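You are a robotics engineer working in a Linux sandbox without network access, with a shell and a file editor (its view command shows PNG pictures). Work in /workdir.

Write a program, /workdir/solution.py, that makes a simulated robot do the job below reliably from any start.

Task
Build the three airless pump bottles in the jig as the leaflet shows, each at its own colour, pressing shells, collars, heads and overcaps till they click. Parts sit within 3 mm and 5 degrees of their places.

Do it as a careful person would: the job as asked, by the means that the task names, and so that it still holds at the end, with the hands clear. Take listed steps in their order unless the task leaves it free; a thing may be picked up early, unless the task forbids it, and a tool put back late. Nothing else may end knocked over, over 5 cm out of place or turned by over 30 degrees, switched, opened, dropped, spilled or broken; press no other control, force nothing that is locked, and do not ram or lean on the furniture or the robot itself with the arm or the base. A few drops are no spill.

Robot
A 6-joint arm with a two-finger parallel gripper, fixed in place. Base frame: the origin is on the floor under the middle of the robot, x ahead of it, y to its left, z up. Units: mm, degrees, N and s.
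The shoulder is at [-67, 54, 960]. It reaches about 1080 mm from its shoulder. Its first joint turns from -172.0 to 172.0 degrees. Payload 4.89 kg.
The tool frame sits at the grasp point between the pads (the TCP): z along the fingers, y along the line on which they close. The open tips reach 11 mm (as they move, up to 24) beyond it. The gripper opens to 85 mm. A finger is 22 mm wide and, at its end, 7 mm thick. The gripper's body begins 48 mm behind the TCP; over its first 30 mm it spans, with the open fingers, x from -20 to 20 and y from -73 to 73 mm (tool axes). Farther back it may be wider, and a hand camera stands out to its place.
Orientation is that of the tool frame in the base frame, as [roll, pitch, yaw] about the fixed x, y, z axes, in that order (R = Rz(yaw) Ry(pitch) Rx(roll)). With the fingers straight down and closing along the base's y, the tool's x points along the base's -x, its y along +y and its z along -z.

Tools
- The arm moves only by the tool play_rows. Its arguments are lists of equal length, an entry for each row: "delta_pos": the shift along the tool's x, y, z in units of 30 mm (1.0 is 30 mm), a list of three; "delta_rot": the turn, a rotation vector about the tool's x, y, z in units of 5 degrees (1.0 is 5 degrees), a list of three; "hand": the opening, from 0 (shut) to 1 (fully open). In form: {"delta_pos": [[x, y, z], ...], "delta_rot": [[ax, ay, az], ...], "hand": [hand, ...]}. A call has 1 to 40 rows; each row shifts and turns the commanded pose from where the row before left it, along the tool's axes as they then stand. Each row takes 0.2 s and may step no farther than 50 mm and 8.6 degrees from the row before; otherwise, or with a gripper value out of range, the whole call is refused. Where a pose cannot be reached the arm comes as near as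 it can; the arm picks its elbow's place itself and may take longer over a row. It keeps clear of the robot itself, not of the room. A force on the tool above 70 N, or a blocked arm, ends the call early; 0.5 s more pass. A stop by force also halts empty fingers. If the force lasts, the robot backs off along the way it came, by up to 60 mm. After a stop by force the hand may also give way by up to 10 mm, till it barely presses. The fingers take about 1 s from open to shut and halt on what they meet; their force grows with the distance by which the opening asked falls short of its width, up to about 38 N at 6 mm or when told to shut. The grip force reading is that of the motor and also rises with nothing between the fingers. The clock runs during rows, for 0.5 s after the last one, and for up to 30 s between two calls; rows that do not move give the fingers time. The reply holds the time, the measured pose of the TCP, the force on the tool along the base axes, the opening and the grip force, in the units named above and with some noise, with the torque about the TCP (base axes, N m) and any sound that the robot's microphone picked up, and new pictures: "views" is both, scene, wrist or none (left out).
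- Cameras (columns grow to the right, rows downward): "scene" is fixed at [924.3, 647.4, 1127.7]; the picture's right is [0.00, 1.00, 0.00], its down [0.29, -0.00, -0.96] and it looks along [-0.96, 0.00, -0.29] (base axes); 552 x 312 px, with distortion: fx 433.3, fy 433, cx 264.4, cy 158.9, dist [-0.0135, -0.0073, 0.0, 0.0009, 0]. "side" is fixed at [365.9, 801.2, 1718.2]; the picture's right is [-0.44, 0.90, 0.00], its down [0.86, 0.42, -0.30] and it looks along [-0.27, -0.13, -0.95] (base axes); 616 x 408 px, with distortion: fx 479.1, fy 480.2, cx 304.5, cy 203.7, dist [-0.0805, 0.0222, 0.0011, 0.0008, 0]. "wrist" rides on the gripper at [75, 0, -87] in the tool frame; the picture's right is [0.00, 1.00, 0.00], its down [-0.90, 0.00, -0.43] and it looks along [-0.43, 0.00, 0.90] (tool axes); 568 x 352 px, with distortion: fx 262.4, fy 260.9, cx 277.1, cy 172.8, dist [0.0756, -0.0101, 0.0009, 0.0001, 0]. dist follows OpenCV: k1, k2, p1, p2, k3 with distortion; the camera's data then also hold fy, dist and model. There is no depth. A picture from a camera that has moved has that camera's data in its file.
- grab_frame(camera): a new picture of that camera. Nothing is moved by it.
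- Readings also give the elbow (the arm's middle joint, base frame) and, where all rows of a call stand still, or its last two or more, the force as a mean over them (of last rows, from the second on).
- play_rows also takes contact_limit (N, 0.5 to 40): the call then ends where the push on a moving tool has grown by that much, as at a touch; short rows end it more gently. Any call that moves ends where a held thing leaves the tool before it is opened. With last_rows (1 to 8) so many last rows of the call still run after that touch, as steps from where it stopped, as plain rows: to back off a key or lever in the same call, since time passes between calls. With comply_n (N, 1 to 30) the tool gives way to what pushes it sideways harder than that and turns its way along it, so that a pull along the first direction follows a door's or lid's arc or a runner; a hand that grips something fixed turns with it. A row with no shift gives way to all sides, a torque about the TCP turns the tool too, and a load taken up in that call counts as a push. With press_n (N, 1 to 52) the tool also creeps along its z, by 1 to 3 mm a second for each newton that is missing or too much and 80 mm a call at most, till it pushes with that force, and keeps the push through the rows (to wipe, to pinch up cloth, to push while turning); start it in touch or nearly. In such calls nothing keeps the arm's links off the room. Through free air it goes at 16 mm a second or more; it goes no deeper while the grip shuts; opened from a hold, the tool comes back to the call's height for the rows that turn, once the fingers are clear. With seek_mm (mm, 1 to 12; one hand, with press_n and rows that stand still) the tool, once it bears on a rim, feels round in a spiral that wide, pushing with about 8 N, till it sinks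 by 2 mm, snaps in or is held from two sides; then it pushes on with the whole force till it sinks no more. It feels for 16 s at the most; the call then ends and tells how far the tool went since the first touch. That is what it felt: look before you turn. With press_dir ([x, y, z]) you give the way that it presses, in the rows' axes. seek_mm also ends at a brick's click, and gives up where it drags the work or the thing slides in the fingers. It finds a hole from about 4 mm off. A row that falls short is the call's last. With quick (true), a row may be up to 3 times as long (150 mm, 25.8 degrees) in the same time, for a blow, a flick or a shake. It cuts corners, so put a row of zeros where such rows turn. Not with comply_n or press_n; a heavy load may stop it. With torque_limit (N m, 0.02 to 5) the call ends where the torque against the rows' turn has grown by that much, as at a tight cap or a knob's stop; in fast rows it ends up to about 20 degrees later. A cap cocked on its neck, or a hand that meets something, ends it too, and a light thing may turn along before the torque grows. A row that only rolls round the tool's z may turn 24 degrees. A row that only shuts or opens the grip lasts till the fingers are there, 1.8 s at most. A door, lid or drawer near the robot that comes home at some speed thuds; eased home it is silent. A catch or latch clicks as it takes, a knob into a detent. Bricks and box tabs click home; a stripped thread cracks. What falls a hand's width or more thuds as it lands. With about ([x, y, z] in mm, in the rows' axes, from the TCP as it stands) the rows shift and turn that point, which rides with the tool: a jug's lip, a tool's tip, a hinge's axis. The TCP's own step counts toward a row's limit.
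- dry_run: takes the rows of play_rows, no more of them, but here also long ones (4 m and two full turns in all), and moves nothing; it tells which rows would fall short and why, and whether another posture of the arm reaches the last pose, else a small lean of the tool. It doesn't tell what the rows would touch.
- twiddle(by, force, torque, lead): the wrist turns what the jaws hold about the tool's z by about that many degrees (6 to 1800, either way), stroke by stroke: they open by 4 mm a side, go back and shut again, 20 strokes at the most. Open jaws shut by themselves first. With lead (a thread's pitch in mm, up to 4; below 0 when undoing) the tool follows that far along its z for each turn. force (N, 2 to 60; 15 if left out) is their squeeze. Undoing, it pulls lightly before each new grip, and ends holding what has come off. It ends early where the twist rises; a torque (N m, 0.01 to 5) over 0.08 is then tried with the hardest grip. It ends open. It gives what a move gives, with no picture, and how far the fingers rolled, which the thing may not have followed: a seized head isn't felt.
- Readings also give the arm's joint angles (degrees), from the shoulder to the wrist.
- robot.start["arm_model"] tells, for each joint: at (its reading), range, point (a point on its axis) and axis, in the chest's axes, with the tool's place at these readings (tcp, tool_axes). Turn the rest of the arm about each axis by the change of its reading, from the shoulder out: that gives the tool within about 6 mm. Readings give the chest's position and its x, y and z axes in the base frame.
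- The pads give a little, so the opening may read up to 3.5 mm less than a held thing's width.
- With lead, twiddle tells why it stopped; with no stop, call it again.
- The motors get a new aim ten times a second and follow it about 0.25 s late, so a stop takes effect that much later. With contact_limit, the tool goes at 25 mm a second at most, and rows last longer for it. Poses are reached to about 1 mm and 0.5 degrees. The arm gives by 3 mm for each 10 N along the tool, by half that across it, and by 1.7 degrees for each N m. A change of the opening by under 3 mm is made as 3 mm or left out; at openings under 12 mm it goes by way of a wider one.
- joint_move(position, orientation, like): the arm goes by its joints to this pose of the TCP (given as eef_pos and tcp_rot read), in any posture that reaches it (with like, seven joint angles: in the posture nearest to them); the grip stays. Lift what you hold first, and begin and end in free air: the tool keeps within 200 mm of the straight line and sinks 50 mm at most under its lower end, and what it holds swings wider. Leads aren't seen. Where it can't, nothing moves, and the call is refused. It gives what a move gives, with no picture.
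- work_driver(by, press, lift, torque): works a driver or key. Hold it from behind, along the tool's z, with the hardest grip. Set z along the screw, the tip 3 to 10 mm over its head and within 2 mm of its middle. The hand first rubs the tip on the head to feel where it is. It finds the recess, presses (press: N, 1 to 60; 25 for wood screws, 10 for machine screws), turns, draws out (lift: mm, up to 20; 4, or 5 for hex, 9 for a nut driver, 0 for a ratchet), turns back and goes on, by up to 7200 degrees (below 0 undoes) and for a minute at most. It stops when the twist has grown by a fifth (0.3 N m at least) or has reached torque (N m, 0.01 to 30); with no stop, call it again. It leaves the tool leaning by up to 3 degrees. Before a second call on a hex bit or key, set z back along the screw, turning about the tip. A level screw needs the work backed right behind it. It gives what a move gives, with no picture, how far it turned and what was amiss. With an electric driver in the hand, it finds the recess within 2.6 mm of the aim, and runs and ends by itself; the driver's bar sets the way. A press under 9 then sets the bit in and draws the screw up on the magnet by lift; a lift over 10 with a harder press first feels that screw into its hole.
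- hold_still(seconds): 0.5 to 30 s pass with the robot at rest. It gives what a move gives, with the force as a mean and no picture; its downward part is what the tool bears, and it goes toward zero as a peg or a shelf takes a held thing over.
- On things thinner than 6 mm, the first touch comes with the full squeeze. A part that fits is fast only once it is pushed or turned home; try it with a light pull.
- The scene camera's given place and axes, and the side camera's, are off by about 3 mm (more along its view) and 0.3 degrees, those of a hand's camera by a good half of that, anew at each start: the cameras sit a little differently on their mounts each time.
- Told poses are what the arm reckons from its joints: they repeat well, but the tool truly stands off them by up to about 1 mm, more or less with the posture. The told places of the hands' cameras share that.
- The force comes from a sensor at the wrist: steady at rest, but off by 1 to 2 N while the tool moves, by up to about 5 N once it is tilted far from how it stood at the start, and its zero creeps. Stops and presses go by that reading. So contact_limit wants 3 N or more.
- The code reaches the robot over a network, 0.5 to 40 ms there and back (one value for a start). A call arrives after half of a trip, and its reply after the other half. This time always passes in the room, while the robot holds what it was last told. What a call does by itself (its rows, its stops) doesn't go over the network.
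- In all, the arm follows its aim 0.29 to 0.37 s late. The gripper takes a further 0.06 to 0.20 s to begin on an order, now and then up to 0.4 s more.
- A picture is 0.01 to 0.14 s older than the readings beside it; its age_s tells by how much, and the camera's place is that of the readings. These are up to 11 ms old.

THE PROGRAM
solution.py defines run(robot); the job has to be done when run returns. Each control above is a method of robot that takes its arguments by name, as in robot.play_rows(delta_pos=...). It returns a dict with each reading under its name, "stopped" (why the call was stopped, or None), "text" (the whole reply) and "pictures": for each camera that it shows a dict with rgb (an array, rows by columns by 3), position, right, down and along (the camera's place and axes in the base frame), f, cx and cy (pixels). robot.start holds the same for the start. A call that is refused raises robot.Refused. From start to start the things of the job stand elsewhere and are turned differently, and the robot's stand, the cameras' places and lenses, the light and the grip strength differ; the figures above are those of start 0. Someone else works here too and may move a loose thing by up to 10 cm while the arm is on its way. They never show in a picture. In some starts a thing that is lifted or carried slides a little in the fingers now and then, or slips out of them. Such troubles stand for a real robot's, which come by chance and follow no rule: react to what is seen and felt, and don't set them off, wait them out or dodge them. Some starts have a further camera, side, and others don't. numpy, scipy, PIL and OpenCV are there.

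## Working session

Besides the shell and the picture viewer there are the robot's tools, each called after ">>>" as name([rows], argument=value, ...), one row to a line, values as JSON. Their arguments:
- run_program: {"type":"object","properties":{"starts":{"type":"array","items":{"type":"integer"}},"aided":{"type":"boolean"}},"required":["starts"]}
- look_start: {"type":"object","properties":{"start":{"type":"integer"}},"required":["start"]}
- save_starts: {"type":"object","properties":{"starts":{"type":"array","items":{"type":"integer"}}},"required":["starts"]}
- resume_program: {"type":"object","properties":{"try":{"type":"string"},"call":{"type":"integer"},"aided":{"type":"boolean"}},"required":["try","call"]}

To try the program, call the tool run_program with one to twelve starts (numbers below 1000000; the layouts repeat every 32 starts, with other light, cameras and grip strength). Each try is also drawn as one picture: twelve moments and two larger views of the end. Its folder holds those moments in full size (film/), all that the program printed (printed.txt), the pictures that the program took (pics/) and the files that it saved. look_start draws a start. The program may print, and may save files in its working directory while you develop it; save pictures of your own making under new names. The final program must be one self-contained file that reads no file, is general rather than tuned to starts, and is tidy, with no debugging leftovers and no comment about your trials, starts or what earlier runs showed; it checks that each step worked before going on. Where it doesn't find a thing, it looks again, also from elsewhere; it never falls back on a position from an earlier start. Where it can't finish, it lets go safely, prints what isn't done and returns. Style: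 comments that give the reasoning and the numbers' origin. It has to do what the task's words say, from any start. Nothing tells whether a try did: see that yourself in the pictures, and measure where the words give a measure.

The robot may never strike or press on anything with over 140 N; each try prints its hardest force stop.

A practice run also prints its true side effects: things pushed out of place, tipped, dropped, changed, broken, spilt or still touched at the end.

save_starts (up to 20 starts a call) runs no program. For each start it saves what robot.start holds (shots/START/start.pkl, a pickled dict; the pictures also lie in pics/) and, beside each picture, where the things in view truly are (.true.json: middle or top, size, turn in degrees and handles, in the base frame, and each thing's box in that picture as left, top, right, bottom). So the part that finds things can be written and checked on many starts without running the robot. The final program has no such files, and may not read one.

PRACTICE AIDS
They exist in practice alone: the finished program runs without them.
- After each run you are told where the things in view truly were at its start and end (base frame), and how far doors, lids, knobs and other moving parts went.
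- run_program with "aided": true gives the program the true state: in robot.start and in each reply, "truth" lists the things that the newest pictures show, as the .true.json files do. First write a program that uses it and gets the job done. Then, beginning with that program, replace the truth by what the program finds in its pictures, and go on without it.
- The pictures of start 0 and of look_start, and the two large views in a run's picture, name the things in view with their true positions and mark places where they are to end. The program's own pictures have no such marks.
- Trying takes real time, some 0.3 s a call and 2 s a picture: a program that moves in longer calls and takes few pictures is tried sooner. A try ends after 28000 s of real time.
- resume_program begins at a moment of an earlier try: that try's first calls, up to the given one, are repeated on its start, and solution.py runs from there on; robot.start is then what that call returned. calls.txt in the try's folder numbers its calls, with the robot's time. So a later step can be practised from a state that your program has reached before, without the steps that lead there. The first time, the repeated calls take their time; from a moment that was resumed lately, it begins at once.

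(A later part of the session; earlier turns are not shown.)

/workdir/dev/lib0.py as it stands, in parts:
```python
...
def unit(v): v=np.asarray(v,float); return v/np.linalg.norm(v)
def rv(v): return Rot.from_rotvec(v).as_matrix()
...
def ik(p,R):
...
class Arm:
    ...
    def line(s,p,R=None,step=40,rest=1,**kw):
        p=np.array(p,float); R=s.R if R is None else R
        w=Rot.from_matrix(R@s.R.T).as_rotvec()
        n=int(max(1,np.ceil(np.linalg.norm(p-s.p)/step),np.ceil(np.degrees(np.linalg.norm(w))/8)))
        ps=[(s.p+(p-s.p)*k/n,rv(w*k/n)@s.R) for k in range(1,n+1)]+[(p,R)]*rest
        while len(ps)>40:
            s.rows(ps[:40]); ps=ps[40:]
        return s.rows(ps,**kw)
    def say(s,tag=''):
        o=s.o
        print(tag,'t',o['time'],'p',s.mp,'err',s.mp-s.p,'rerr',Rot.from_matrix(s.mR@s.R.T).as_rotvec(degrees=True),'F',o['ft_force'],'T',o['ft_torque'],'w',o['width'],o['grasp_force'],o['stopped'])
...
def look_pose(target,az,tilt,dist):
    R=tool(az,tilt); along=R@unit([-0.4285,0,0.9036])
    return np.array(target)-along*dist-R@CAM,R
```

>>> run_program(starts=[0], aided=true)

```text
start 0: the program ran to its end; ended at 17 s after 9 calls; force stops 0; side effects: none; picture: runs/005_start0/film.png
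truly, at the start (base frame, mm): pink bottle foot middle [141.0, 661.0, 759.0], turned 45.0 degrees; short refill middle [13.0, 905.0, 776.0], turned -28.0 degrees; teal bottle foot middle [194.0, 715.0, 759.0], turned 45.0 degrees; medium refill middle [-14.0, 856.0, 782.0], turned -10.0 degrees; purple bottle foot middle [131.0, 582.0, 759.0], turned 14.0 degrees; long refill middle [-191.0, 567.0, 792.0], turned -139.0 degrees; pink outer shell middle [-150.0, 604.0, 766.0], turned 99.0 degrees; pink pump collar middle [249.0, 745.0, 767.0], turned -136.0 degrees; pink pump head middle [141.0, 783.0, 756.0], turned 161.0 degrees; pink overcap middle [-52.0, 531.0, 763.0], turned -98.0 degrees; teal outer shell middle [-39.0, 673.0, 766.0], turned 132.0 degrees; teal pump collar middle [60.0, 689.0, 767.0], turned -9.0 degrees; teal pump head middle [112.0, 720.0, 756.0], turned 71.0 degrees; teal overcap middle [255.0, 906.0, 763.0], turned 172.0 degrees; purple outer shell middle [-110.0, 709.0, 766.0], turned 49.0 degrees; purple pump collar middle [194.0, 822.0, 767.0], turned 45.0 degrees
truly, at the end (base frame, mm): pink bottle foot middle [141.0, 661.0, 759.0], turned 45.0 degrees; short refill middle [13.0, 905.0, 776.0], turned -28.0 degrees; teal bottle foot middle [194.0, 715.0, 759.0], turned 45.0 degrees; medium refill middle [-14.0, 856.0, 782.0], turned -10.0 degrees; purple bottle foot middle [131.0, 582.0, 759.0], turned 14.0 degrees; long refill middle [-191.0, 567.0, 792.0], turned -139.0 degrees; pink outer shell middle [-150.0, 604.0, 766.0], turned 99.0 degrees; pink pump collar middle [249.0, 745.0, 767.0], turned -136.0 degrees; pink pump head middle [141.0, 783.0, 756.0], turned 161.0 degrees; pink overcap middle [-52.0, 531.0, 763.0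], turned -98.0 degrees; teal outer shell middle [-39.0, 673.0, 766.0], turned 132.0 degrees; teal pump collar middle [60.0, 689.0, 767.0], turned -9.0 degrees; teal pump head middle [112.0, 720.0, 756.0], turned 71.0 degrees; teal overcap middle [255.0, 906.0, 763.0], turned 172.0 degrees; purple outer shell middle [-110.0, 709.0, 766.0], turned 49.0 degrees; purple pump collar middle [194.0, 822.0, 767.0], turned 45.0 degrees
81.28 731.44 971.17] [ 77.78  34.34   0.    70.1  104.44  90.   -55.22]
 t 4.3 p [ 81.5 730.7 971.1] err [ 0.22 -0.74 -0.07] rerr [-0.22 -0.2  -0.1 ] F [0.3, 0.2, 0.6] T [-0.01, 0.05, 0.02] w 85.1 0.0 None
[-35.89 827.45 994.3 ] [ 79.46  37.17   0.    74.47 134.23  62.53 -47.95]
 t 6.3 p [-35.5 827.5 994.2] err [ 0.39  0.05 -0.1 ] rerr [-0.22 -0.2   0.  ] F [-0.2, -1.3, 1.7] T [0.01, -0.11, -0.03] w 85.1 0.0 None
[ -28.66 1005.5   910.6 ] [ 79.42  70.1    0.    30.79 131.59  55.32 -43.78]
 t 8.3 p [ -28.4 1005.3  910. ] err [ 0.26 -0.2  -0.6 ] rerr [-0.27 -0.15 -0.03] F [-0.4, -1.8, 3.2] T [-0.08, -0.24, -0.1] w 85.1 0.1 None
[-131.83  930.33  910.97] [ 86.94  57.62   0.    52.3  138.39  63.68 -39.28]
 t 10.0 p [-131.6  929.8  910.8] err [ 0.23 -0.53 -0.17] rerr [-0.21  0.23 -0.25] F [0.5, -1.1, 1.8] T [-0.03, -0.05, -0.01] w 85.1 0.1 None
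[-233.74  835.23  909.98] [ 94.54  47.82   0.    72.33 151.61  67.49 -32.04]
 t 11.7 p [-233.6  835.7  909.7] err [ 0.14  0.47 -0.28] rerr [-0.17 -0.26 -0.26] F [-0.1, -1.2, 1.9] T [-0.02, -0.11, -0.02] w 85.1 0.1 None
[-211.51  810.77  866.77] [ 96.11  49.02   0.    67.09 132.34  78.15 -35.2 ]
 t 13.2 p [-210.7  810.6  866.3] err [ 0.81 -0.17 -0.47] rerr [-0.07 -0.07 -0.1 ] F [-0.1, -0.5, 0.9] T [0.01, -0.03, 0.02] w 85.1 0.1 None
[-107.18  903.27  871.28] [ 88.42  59.12   0.    46.35 120.    76.11 -42.81]
 t 14.9 p [-106.1  903.3  870.4] err [ 1.08  0.03 -0.88] rerr [-0.14  0.   -0.17] F [-0.4, -0.6, 1.6] T [0.01, -0.11, -0.01] w 85.1 0.0 None
[-158.35  959.44  981.71] [ 88.84  60.84   0.    35.55 125.65  64.6  -37.43]
 t 16.6 p [-158.3  960.2  980.8] err [ 0.05  0.76 -0.91] rerr [-0.17 -0.26 -0.16] F [0.0, -1.8, 1.3] T [0.08, -0.07, -0.06] w 85.1 0.0 None
time: 16.6
eef_pos: [-158.3, 960.2, 980.8]
tcp_rot: [-179.9, 37.7, -47.1]
ft_force: [0.0, -1.8, 1.3]
ft_torque: [0.08, -0.07, -0.06]
width: 85.1
grasp_force: 0.0
joint angles: [88.9, 61.0, 0.0, 35.1, 125.3, 65.0, -37.3]
elbow: [59.8, 372.0, 1165.9]
joints allow a turn about the tool's z of: [210.0, -130.0]
chest position: [0.1, -0.2, 959.9]
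chest axes: [[1.0, 0.0, 0.0], [0.0, 1.0, 0.0], [0.0, 0.0, 1.0]]
['pink bottle foot', 'short refill', 'teal bottle foot', 'medium refill', 'purple bottle foot', 'long refill', 'pink outer shell', 'pink pump collar', 'pink pump head', 'pink overcap', 'teal outer shell', 'teal pump collar', 'teal pump head', 'teal overcap', 'purple outer shell', 'purple pump collar']
dict_keys(['stopped', 'text', 'taken', 'truth', 'pictures']) taken
```

```bash
cd /workdir; ls runs/005_start0 runs/005_start0/*/; head -5 runs/005_start0/printed.txt; cat runs/005_start0/calls.txt | cut -c1-200; cat > dev/mont.py <<'E'
import sys,cv2,numpy as np
# usage: mont.py out cols scale files...
out,cols,sc=sys.argv[1],int(sys.argv[2]),float(sys.argv[3]); ims=[]
for f in sys.argv[4:]:
    a=cv2.imread(f); a=cv2.resize(a,None,fx=sc,fy=sc,interpolation=cv2.INTER_CUBIC if sc>=1 else cv2.INTER_AREA)
    cv2.putText(a,f.split('/')[-1][:-4],(4,16),0,.5,(0,255,255),1); ims.append(a)
h,w=max(i.shape[0] for i in ims),max(i.shape[1] for i in ims)
M=np.zeros((h*((len(ims)+cols-1)//cols),w*cols,3),np.uint8)
for k,i in enumerate(ims): M[k//cols*h:k//cols*h+i.shape[0],k%cols*w:k%cols*w+i.shape[1]]=i
cv2.imwrite(out,M)
E
python3 dev/mont.py v/a.png 2 1.7 $(ls runs/005_start0/pics/*wrist.png | head -9 | tail -8)
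```

```text
runs/005_start0:
calls.txt
film
film.png
pics
printed.txt
solution.py

runs/005_start0/film/:
00_0s.png
01_0s.png
02_6s.png
03_6s.png
04_6s.png
05_6s.png
06_12s.png
07_12s.png
08_12s.png
09_12s.png
10_17s.png
11_17s.png

runs/005_start0/pics/:
000_scene.json
000_scene.png
000_side.json
000_side.png
000_wrist.json
000_wrist.png
001_wrist.json
001_wrist.png
002_wrist.json
002_wrist.png
004_wrist.json
004_wrist.png
005_wrist.json
005_wrist.png
006_wrist.json
006_wrist.png
008_wrist.json
008_wrist.png
009_wrist.json
009_wrist.png
010_wrist.json
010_wrist.png
011_wrist.json
011_wrist.png
/workdir/runs/005_start0 ['Refused', 'start']
dict_keys(['stopped', 'text', 'time', 'eef_pos', 'tcp_rot', 'ft_force', 'ft_torque', 'width', 'grasp_force', 'joint angles', 'elbow', 'chest position', 'chest axes', 'truth', 'pictures', 'arm_model'])
16 ['pink bottle foot', 'short refill', 'teal bottle foot', 'medium refill', 'purple bottle foot', 'long refill', 'pink outer shell', 'pink pump collar', 'pink pump head', 'pink overcap', 'teal outer shell', 'teal pump collar', 'teal pump head', 'teal overcap', 'purple outer shell', 'purple pump collar']
[66.73 10.86  0.   86.38 97.2  89.91 66.73]
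[ 81.28 731.44 971.17] [ 77.78  34.34   0.    70.1  104.44  90.   -55.22]
1 4.3 s play_rows
2 6.3 s play_rows
3 8.3 s play_rows
4 10.0 s play_rows
5 11.7 s play_rows
6 13.2 s play_rows
7 14.9 s play_rows
8 16.6 s play_rows
9 16.7 s grab_frame
```

View /workdir/v/a.png

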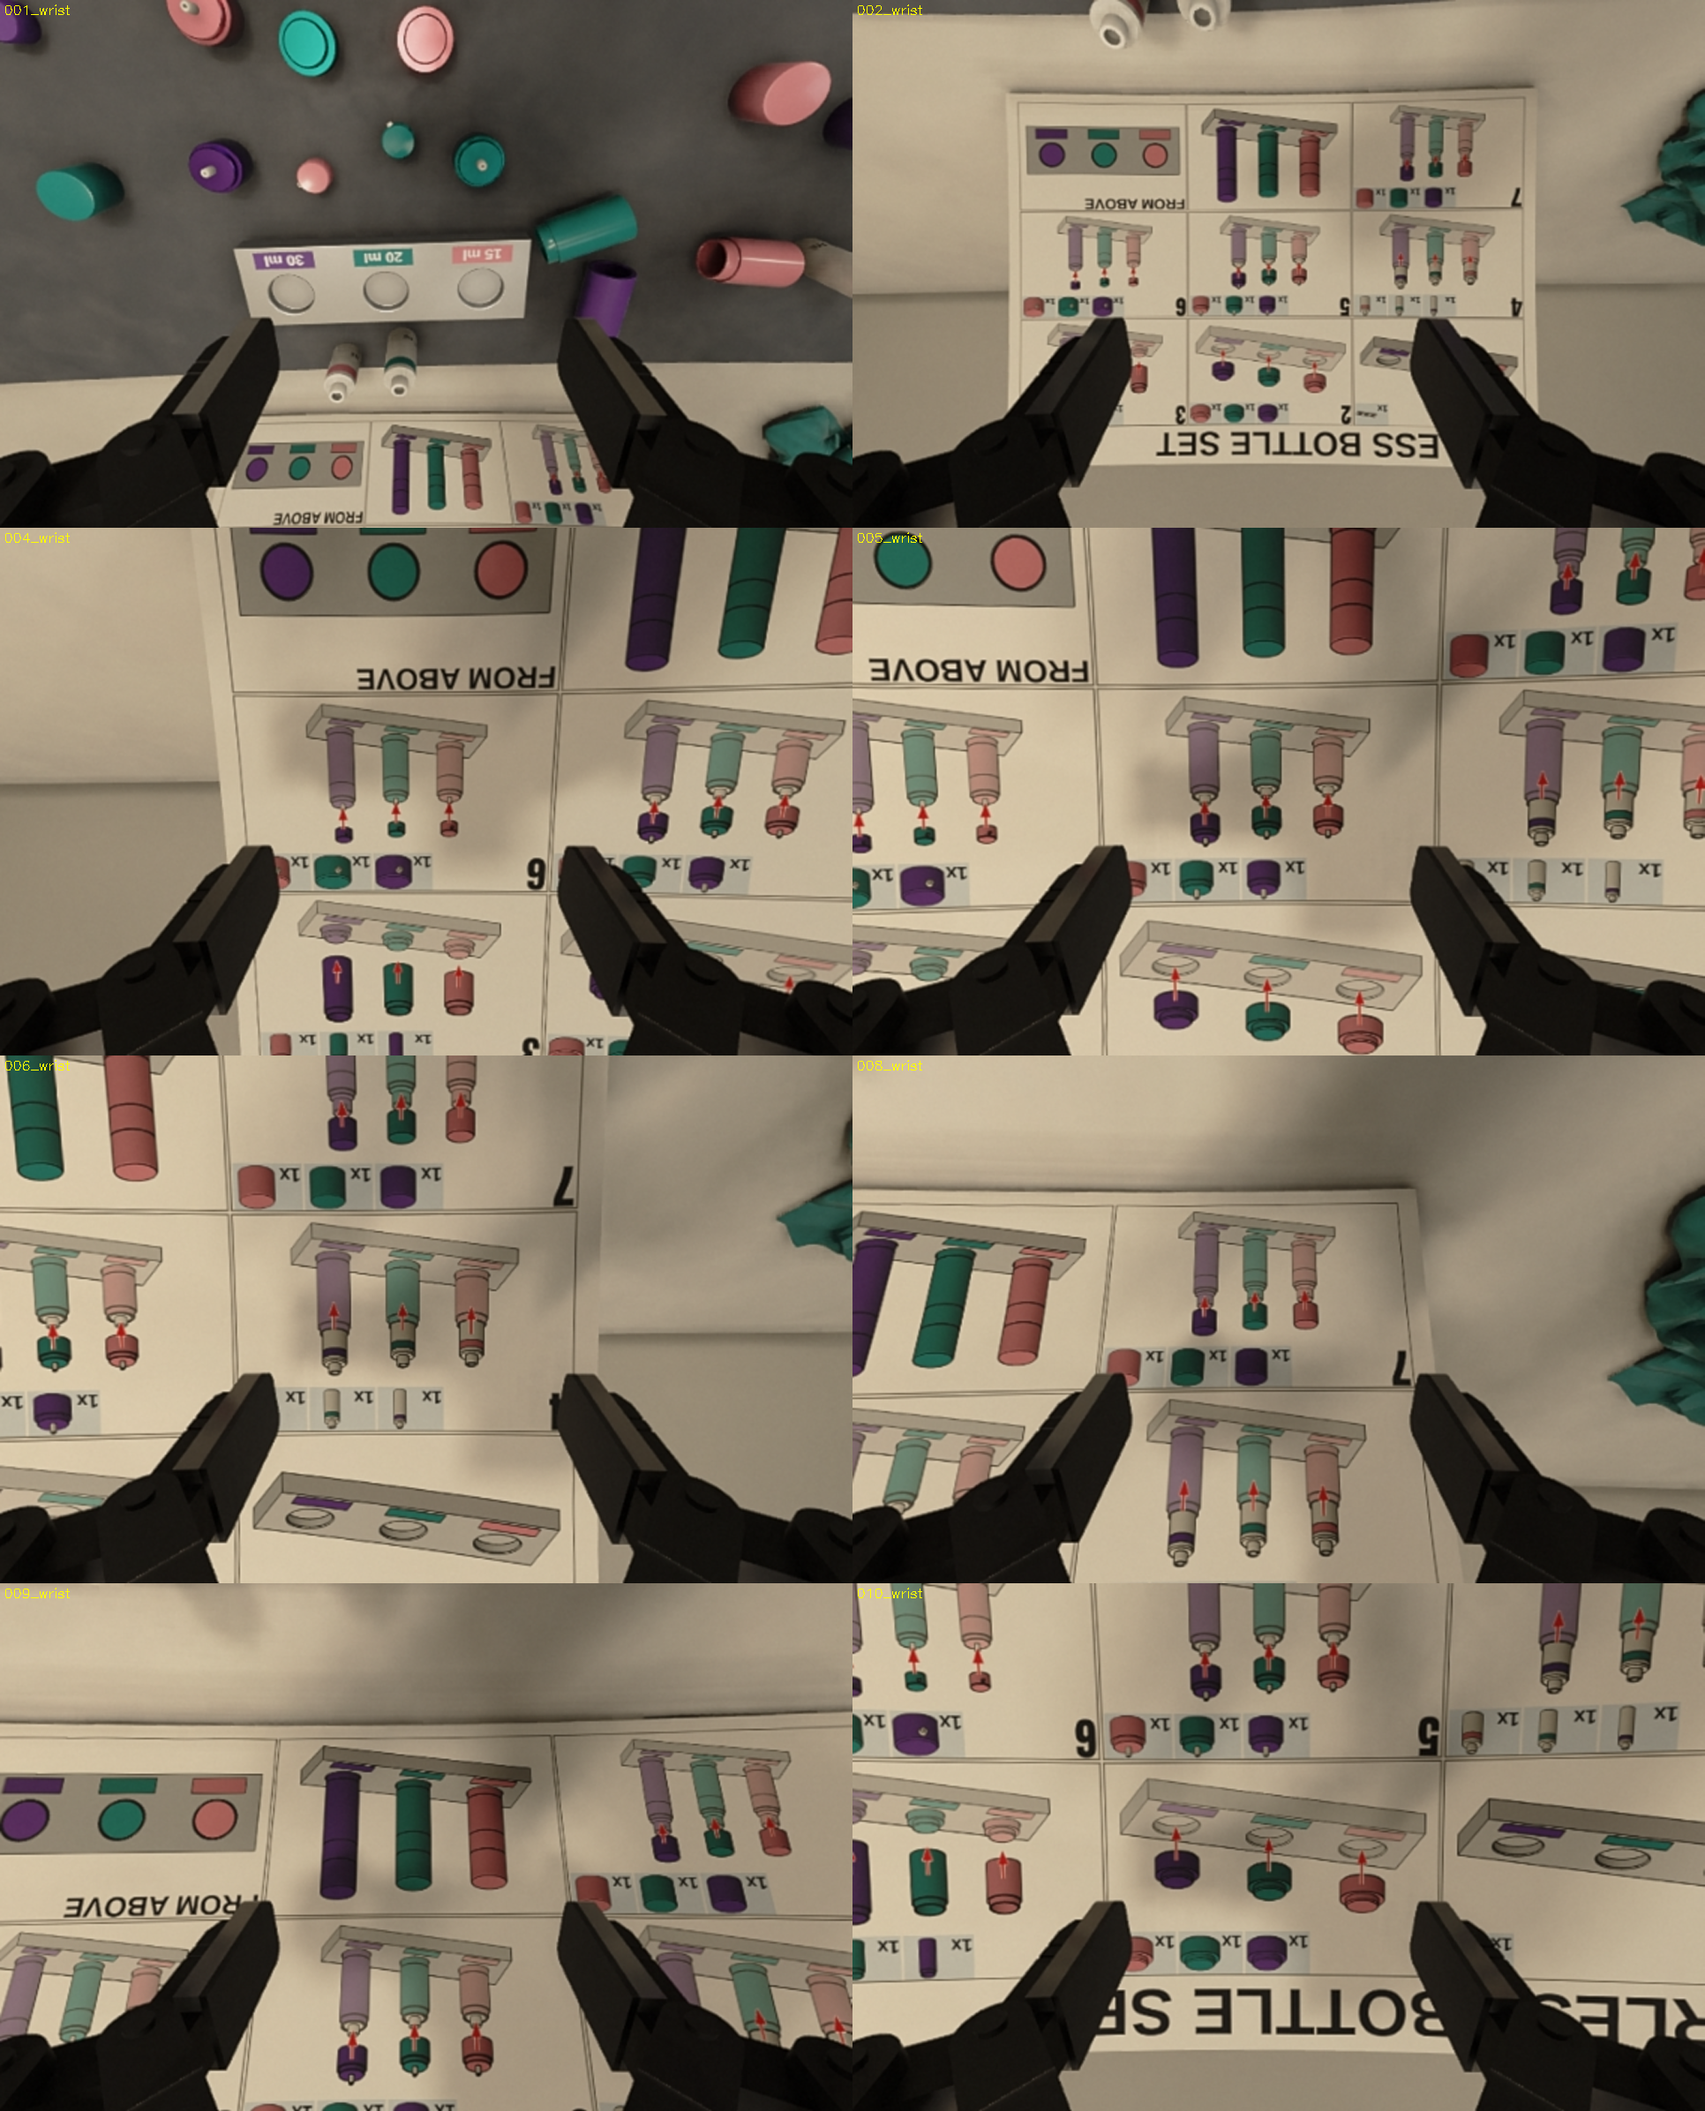

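```bash
cd /workdir; cat > solution.py <<'E'
import sys,os
sys.path.insert(0,'/workdir/dev')
from lib0 import *
def run(robot):
    a=Arm(robot); T={t['name']:np.array(t['centre']) for t in robot.start['truth']}
    shots=[]
    def see(name,tg,views):
        for az,tilt,d in views:
            p,R=look_pose(tg,az,tilt,d); 
            if ik(p,R) is None: print('no',name); continue
            a.line([a.p[0],a.p[1],max(a.p[2],880)],rest=0); a.line([p[0],p[1],max(p[2],880)],R,rest=0)
            o=a.line(p,R,rest=2,views='wrist'); a.say(name)
            shots.append((name,o))
    see('foot',T['purple bottle foot'],[(-47,0,140),(-47,-40,160)])
    see('foot',T['pink bottle foot'],[(-47,25,150),(-47,-40,160)])
    see('collar',T['pink pump collar'],[(-47,0,150),(-47,-40,160),(-47,25,160)])
    see('head',T['pink pump head'],[(-47,0,160),(-47,25,160)])
    see('cap',T['pink overcap'],[(-47,0,150),(-47,-40,160)])
    see('refill',T['long refill'],[(-47,0,190),(-90,-45,170)])
    see('shell',T['teal outer shell'],[(-47,25,160),(-47,0,160),(40,0,160)])
    see('shell',T['pink outer shell'],[(10,-20,170)])
    see('jig',(36,818,764),[(-47,0,200),(-47,25,220),(-140,0,200),(40,0,200),(110,0,200),(170,0,200)])
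    pickle.dump(shots,open('shots.pkl','wb'))
E
```

```text
(no output)
```

>>> run_program(starts=[0], aided=true)

```text
start 0: the program ran to its end; ended at 106 s after 66 calls; force stops 0; side effects: none; picture: runs/006_start0/film.png
truly, at the start (base frame, mm): pink bottle foot middle [141.0, 661.0, 759.0], turned 45.0 degrees; short refill middle [13.0, 905.0, 776.0], turned -28.0 degrees; teal bottle foot middle [194.0, 715.0, 759.0], turned 45.0 degrees; medium refill middle [-14.0, 856.0, 782.0], turned -10.0 degrees; purple bottle foot middle [131.0, 582.0, 759.0], turned 14.0 degrees; long refill middle [-191.0, 567.0, 792.0], turned -139.0 degrees; pink outer shell middle [-150.0, 604.0, 766.0], turned 99.0 degrees; pink pump collar middle [249.0, 745.0, 767.0], turned -136.0 degrees; pink pump head middle [141.0, 783.0, 756.0], turned 161.0 degrees; pink overcap middle [-52.0, 531.0, 763.0], turned -98.0 degrees; teal outer shell middle [-39.0, 673.0, 766.0], turned 132.0 degrees; teal pump collar middle [60.0, 689.0, 767.0], turned -9.0 degrees; teal pump head middle [112.0, 720.0, 756.0], turned 71.0 degrees; teal overcap middle [255.0, 906.0, 763.0], turned 172.0 degrees; purple outer shell middle [-110.0, 709.0, 766.0], turned 49.0 degrees; purple pump collar middle [194.0, 822.0, 767.0], turned 45.0 degrees
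truly, at the end (base frame, mm): pink bottle foot middle [141.0, 661.0, 759.0], turned 45.0 degrees; short refill middle [13.0, 905.0, 776.0], turned -28.0 degrees; teal bottle foot middle [194.0, 715.0, 759.0], turned 45.0 degrees; medium refill middle [-14.0, 856.0, 782.0], turned -10.0 degrees; purple bottle foot middle [131.0, 582.0, 759.0], turned 14.0 degrees; long refill middle [-191.0, 567.0, 792.0], turned -139.0 degrees; pink outer shell middle [-150.0, 604.0, 766.0], turned 99.0 degrees; pink pump collar middle [249.0, 745.0, 767.0], turned -136.0 degrees; pink pump head middle [141.0, 783.0, 756.0], turned 161.0 degrees; pink overcap middle [-52.0, 531.0, 763.0], turned -98.0 degrees; teal outer shell middle [-39.0, 673.0, 766.0], turned 132.0 degrees; teal pump collar middle [60.0, 689.0, 767.0], turned -9.0 degrees; teal pump head middle [112.0, 720.0, 756.0], turned 71.0 degrees; teal overcap middle [255.0, 906.0, 763.0], turned 172.0 degrees; purple outer shell middle [-110.0, 709.0, 766.0], turned 49.0 degrees; purple pump collar middle [194.0, 822.0, 767.0], turned 45.0 degrees
0.28  0.15  0.1 ] F [-0.2, 0.1, -0.1] T [-0.02, -0.02, 0.01] w 85.1 0.1 None
collar t 30.6 p [271.8 720.8 815.1] err [ 0.93 -0.75 -0.14] rerr [-0.05  0.06  0.06] F [-0.4, -1.0, 2.7] T [-0.11, -0.21, -0.03] w 85.1 0.1 None
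collar t 35.7 p [228.9 766.4 816.3] err [ 0.48 -0.66 -0.15] rerr [ 0.06 -0.07 -0.16] F [-0.1, 0.6, -1.5] T [-0.12, -0.08, -0.04] w 85.1 0.0 None
head t 39.9 p [137.4 787.3 813. ] err [ 0.79 -0.41 -0.57] rerr [-0.15 -0.14 -0.1 ] F [0.1, 0.1, 0.2] T [-0.02, 0.02, 0.02] w 85.1 0.1 None
head t 44.0 p [121.  804.9 804.9] err [ 0.58 -0.16 -0.55] rerr [-0.12  0.13 -0.18] F [-0.2, 1.1, -1.6] T [-0.2, -0.1, -0.08] w 85.1 0.1 None
cap t 49.1 p [-59.1 538.3 811.5] err [ 0.22 -0.55 -0.03] rerr [-0.22 -0.2  -0.2 ] F [-0.4, 0.4, 0.3] T [-0.07, -0.05, 0.01] w 85.1 0.0 None
cap t 53.4 p [-29.8 506.8 811.8] err [ 0.33 -0.75  0.56] rerr [-0.17 -0.26 -0.36] F [-0.1, -1.4, 2.8] T [-0.07, -0.19, -0.04] w 85.1 0.0 None
refill t 57.5 p [-186.7  561.7  876.3] err [-0.07 -0.61 -0.37] rerr [-0.28  0.01 -0.2 ] F [-0.5, 0.2, -0.1] T [-0.04, -0.08, 0.01] w 85.1 0.1 None
refill t 62.0 p [-190.7  520.7  840.3] err [ 0.3  -0.73 -0.32] rerr [ 0.   -0.14  0.06] F [-0.3, -1.9, 2.1] T [-0.05, -0.06, -0.02] w 85.1 0.1 None
shell t 67.4 p [-59.5 694.9 815.1] err [ 0.08 -0.16 -0.35] rerr [-0.   0.  -0.1] F [-1.2, 0.5, -1.6] T [-0.11, -0.25, 0.02] w 85.1 0.0 None
shell t 71.5 p [-43.3 677.2 823.6] err [ 0.09 -0.51  0.03] rerr [-0.22 -0.35 -0.2 ] F [-0.3, 0.7, 0.4] T [-0.09, -0.04, 0.01] w 85.1 0.2 None
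shell t 77.0 p [-43.4 668.6 823.6] err [ 0.54 -0.26  0.03] rerr [-0.08 -0.06 -0.2 ] F [-0.3, 0.5, 0.4] T [-0.07, -0.06, 0.02] w 85.1 0.0 None
shell t 81.3 p [-129.1  607.5  829.2] err [ 0.46 -0.1  -0.13] rerr [ 0.02 -0.1  -0.  ] F [-0.4, 0.4, 0.8] T [-0.06, -0.07, 0.07] w 85.1 0.0 None
jig t 86.1 p [ 44.1 809.4 857.7] err [ 0.81 -0.78 -0.01] rerr [-0.15 -0.14 -0.  ] F [-0.6, -0.2, 0.3] T [0.03, -0.09, 0.03] w 85.1 0.2 None
no jig
jig t 91.5 p [ 28.3 810.9 857.4] err [ 0.49 -0.23 -0.31] rerr [-0.21  0.09  0.  ] F [-0.5, 0.0, 0.4] T [0.0, -0.07, 0.03] w 85.1 0.1 None
jig t 99.0 p [ 44.5 824.1 857.4] err [ 0.31 -0.77 -0.31] rerr [-0.08 -0.06 -0.  ] F [-0.4, 0.1, 0.4] T [-0.02, -0.06, 0.02] w 85.1 0.0 None
jig t 103.1 p [ 35.8 826.1 857.3] err [ 3.46 -1.95 -0.41] rerr [  0.14  -0.5  -32.2 ] F [-0.4, 0.3, 0.0] T [-0.06, -0.04, 0.04] w 85.1 0.1 None
jig t 106.3 p [ 34.8 826.3 857.8] err [9.33 6.44 0.09] rerr [  0.4  -0.4 -92.2] F [-0.4, -0.1, 0.2] T [0.01, -0.06, 0.02] w 85.1 0.2 None
```

```bash
cd /workdir; cat > dev/crop1.py <<'E'
import pickle,cv2,numpy as np
S=pickle.load(open('runs/006_start0/shots.pkl','rb'))
ims=[]
for k,(n,o) in enumerate(S[:18]):
    a=o['pictures']['wrist']['rgb'][:,:,::-1]
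    h=60 if n in('foot','collar','head','cap') else 90
    c=a[173-h:173+h,277-h:277+h]
    c=cv2.resize(c,(440,440),interpolation=cv2.INTER_CUBIC); cv2.putText(c,f'{k} {n}',(4,16),0,.5,(0,255,255),1); ims.append(c)
ims=ims[:14]+[ims[15],ims[17]]
cv2.imwrite('v/a.png',np.vstack([np.hstack(ims[i:i+4]) for i in range(0,16,4)]))
cv2.imwrite('v/b.png',np.vstack([cv2.resize(o['pictures']['wrist']['rgb'][:,:,::-1],None,fx=2,fy=2,interpolation=cv2.INTER_CUBIC) for n,o in S[18:20]]))
E
python3 dev/crop1.py
```

```text
(no output)
```

View /workdir/v/a.png

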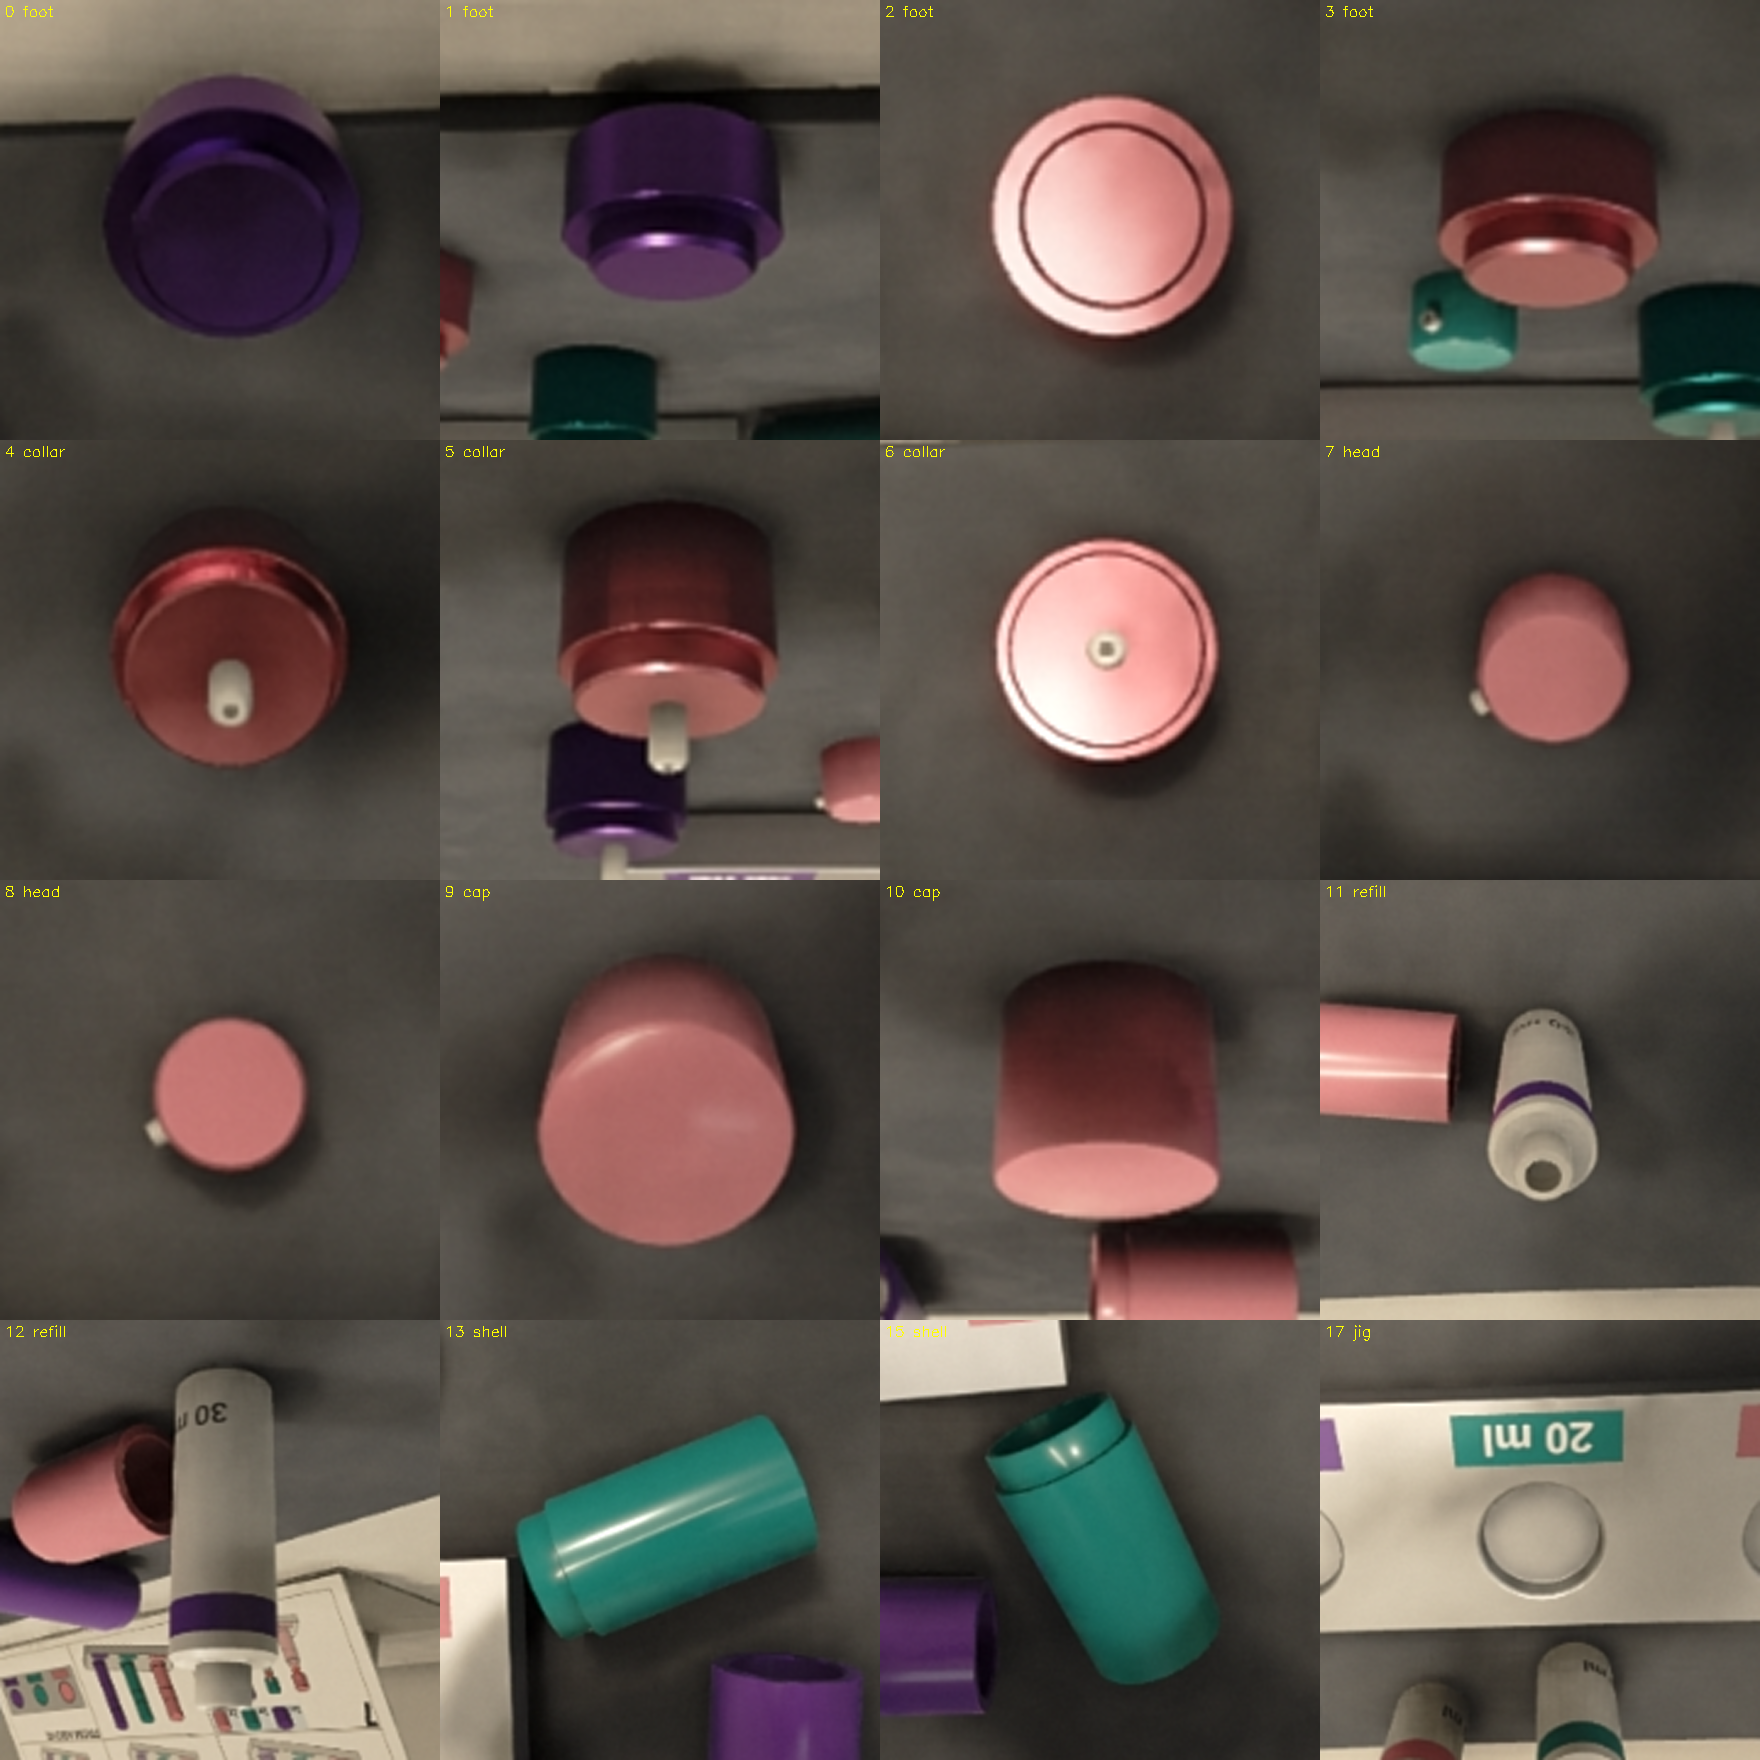

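View /workdir/v/b.png

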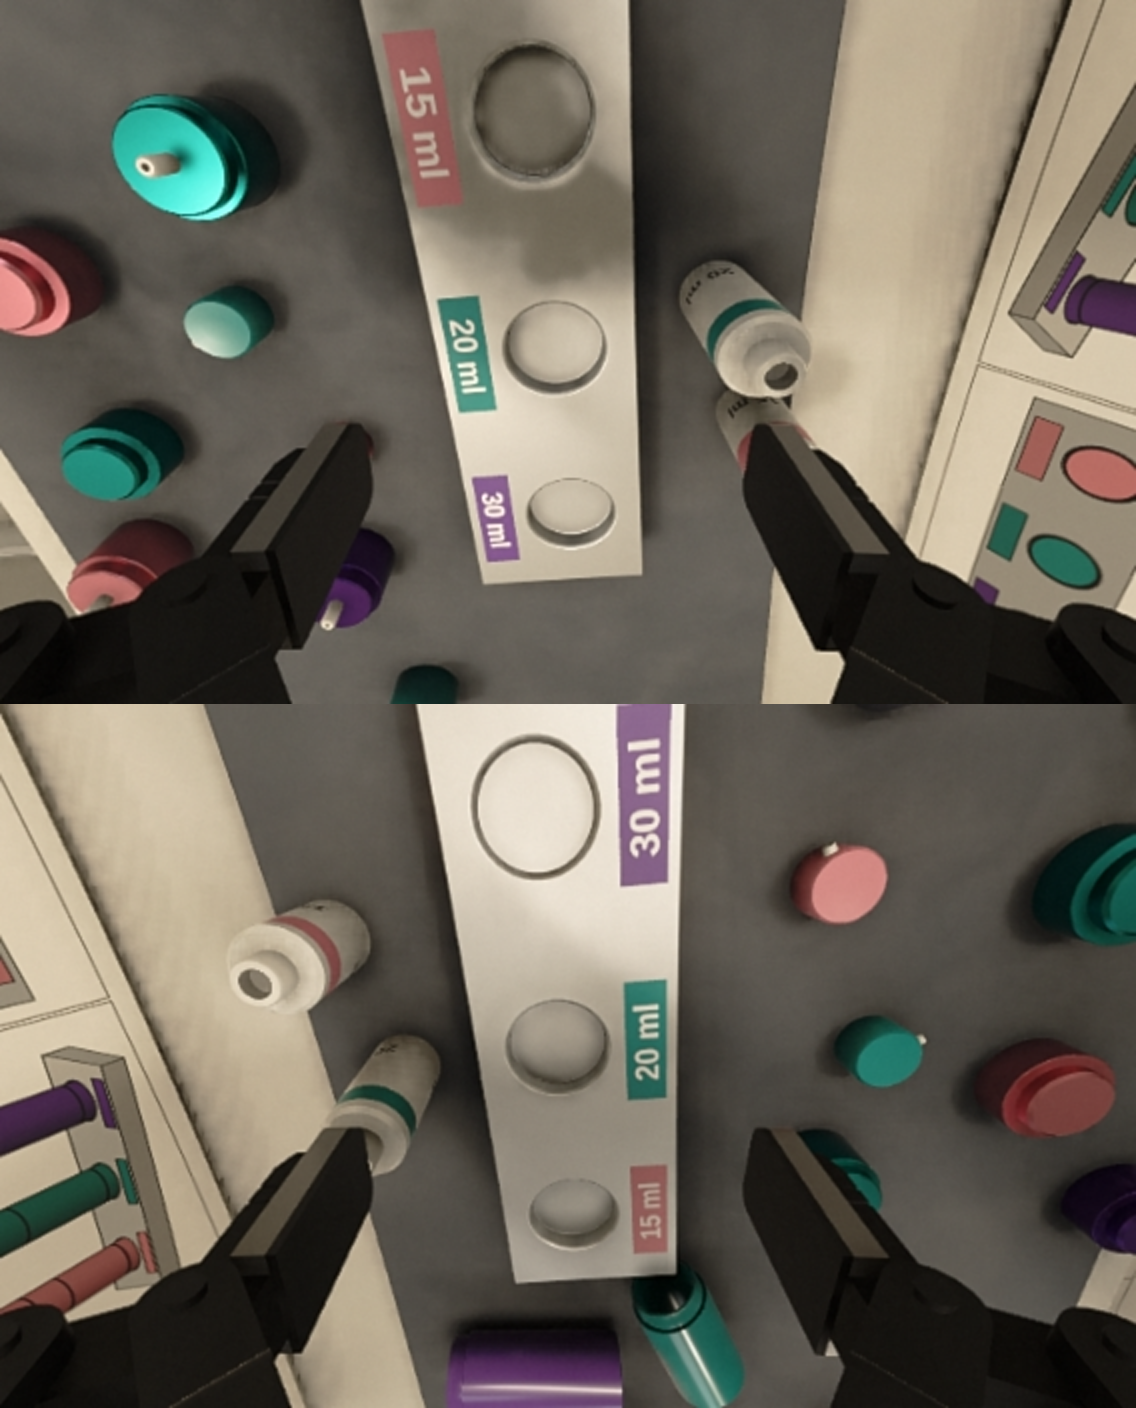

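```bash
cd /workdir; cat > dev/meas.py <<'E'
import pickle,cv2,numpy as np,sys
sys.path.insert(0,'/workdir/dev')
from lib0 import *
from scipy.optimize import least_squares
from scipy.ndimage import map_coordinates
S=pickle.load(open('runs/006_start0/shots.pkl','rb'))
def proj(c,X,cal=np.zeros(6)):
    A=np.array([c['right'],c['down'],c['along']])
    Y=((X-c['position'])@A.T-cal[:3])@rv(np.radians(cal[3:]))
    x,y=Y[:,0]/Y[:,2],Y[:,1]/Y[:,2]; k1,k2,p1,p2,k3=c['dist']; r=x*x+y*y; s=1+k1*r+k2*r*r
    return np.c_[c['f']*(x*s+2*p1*x*y+p2*(r+2*x*x))+c['cx'],c['fy']*(y*s+p1*(r+2*y*y)+2*p2*x*y)+c['cy']]
def search(c,uv,n,w):
    t=np.arange(-w-1,w+1.01,.5); P=uv[:,None]+t[None,:,None]*n[:,None]
    im=cv2.GaussianBlur(c['rgb'].astype(np.float32),(0,0),.6)
    v=np.stack([map_coordinates(im[...,k],[P[...,1],P[...,0]],order=1,mode='nearest') for k in range(3)],-1)
    g=np.linalg.norm(v[:,2:]-v[:,:-2],axis=2); t=t[1:-1]
    k=np.argmax(g[:,1:-1],1)+1; i=np.arange(len(k)); a,b,d=g[i,k-1],g[i,k],g[i,k+1]
    ok=(b>=a)&(b>=d)&(b>6)&(uv[:,0]>3)&(uv[:,0]<564)&(uv[:,1]>3)&(uv[:,1]<348)
    return t[k]+.25*(a-d)/(a-2*b+d-1e-9),ok
def fit(model,x,views,ws=(4,3,2,1.5,1.5),prior=None):
    for w in ws:
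        D=[]
        for c in views:
            X,T,cal=model(x,c,x); uv=proj(c,X,cal); d=proj(c,X+.1*T,cal)-uv; d/=np.linalg.norm(d,axis=1)[:,None]; n=np.c_[-d[:,1],d[:,0]]
            t,ok=search(c,uv,n,w); D.append((uv+t[:,None]*n,n,ok))
        x0=x.copy()
        def res(x):
            out=[]
            for c,(q,n,ok) in zip(views,D):
                X,T,cal=model(x,c,x0); out.append((((proj(c,X,cal)-q)*n).sum(1))[ok])
            if prior: out.append(prior(x))
            return np.concatenate(out)
        r=least_squares(res,x,loss='cauchy',f_scale=max(.25,w/6)); x=r.x
    return x,np.median(abs(r.fun))
def seg(a,b,n=14):
    a,b=np.array(a,float),np.array(b,float); t=np.linspace(.1,.9,n)[:,None]; return a+(b-a)*t,np.tile(unit(b-a),(n,1))
def rect(x0,x1,y0,y1,n): return [seg((x0,y0,0),(x1,y0,0),n),seg((x1,y0,0),(x1,y1,0),n//3),seg((x1,y1,0),(x0,y1,0),n),seg((x0,y1,0),(x0,y0,0),n//3)]
def circ(r,z,c=(0,0),n=40):
    a=np.arange(n)*2*np.pi/n; return np.c_[c[0]+r*np.cos(a),c[1]+r*np.sin(a),np.full(n,z)],np.c_[-np.sin(a),np.cos(a),0*a]
def jig(x,c,x0):
    L,y0,y1,lw,l0,l1,pr=x[10:17]
    E=rect(-L,L,y0,y1,45)
    for k in(-80,0,80): E+=rect(k-lw,k+lw,l0,l1,21)+[circ(pr,0,(k,0))]
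    X,T=np.vstack([e[0] for e in E]),np.vstack([e[1] for e in E]); R=rv([0,0,np.radians(x[3])])
    return X@R.T+x[:3],T@R.T,x[4:10]
def draw(c,X,cal,sc=4,box=None):
    im=cv2.resize(c['rgb'][:,:,::-1],None,fx=sc,fy=sc,interpolation=cv2.INTER_CUBIC)
    for u,v in proj(c,X,cal):
        if abs(u)<2000 and abs(v)<2000: cv2.circle(im,(int((u+.5)*sc),int((v+.5)*sc)),1,(0,255,0),-1)
    return im
if __name__=='__main__':
    V=[o['pictures']['wrist'] for n,o in S if n=='jig']+[pickle.load(open('runs/006_start0/shots.pkl','rb'))[13][1]['pictures']['wrist']]
    x=np.array([36.2,818.5,764,45,0,0,0,0,0,0,118,-42,28,26,-39,-24,19.])
    x1=x.copy(); x,e=fit(jig,x,V[:5],ws=(7,6,4,3,2,1.5,1.5),prior=lambda x:np.r_[x[4:7]/2,x[7:10]/.2,(x[2]-764)*20]*.3)
    print(x,e)
    ims=[draw(c,jig(x,c,x)[0],x[4:10],3)[:800,300:1300] for c in V[:4]]
    cv2.imwrite('v/a.png',np.vstack([np.hstack(ims[:2]),np.hstack(ims[2:])]))
E
python3 dev/meas.py
```

```text
[ 37.32 817.52 764.    45.87  -1.53  -0.66   4.92   0.09   0.2   -0.81 117.8  -43.76  30.06  24.   -43.77 -25.    19.36] 0.17719780740285884
```

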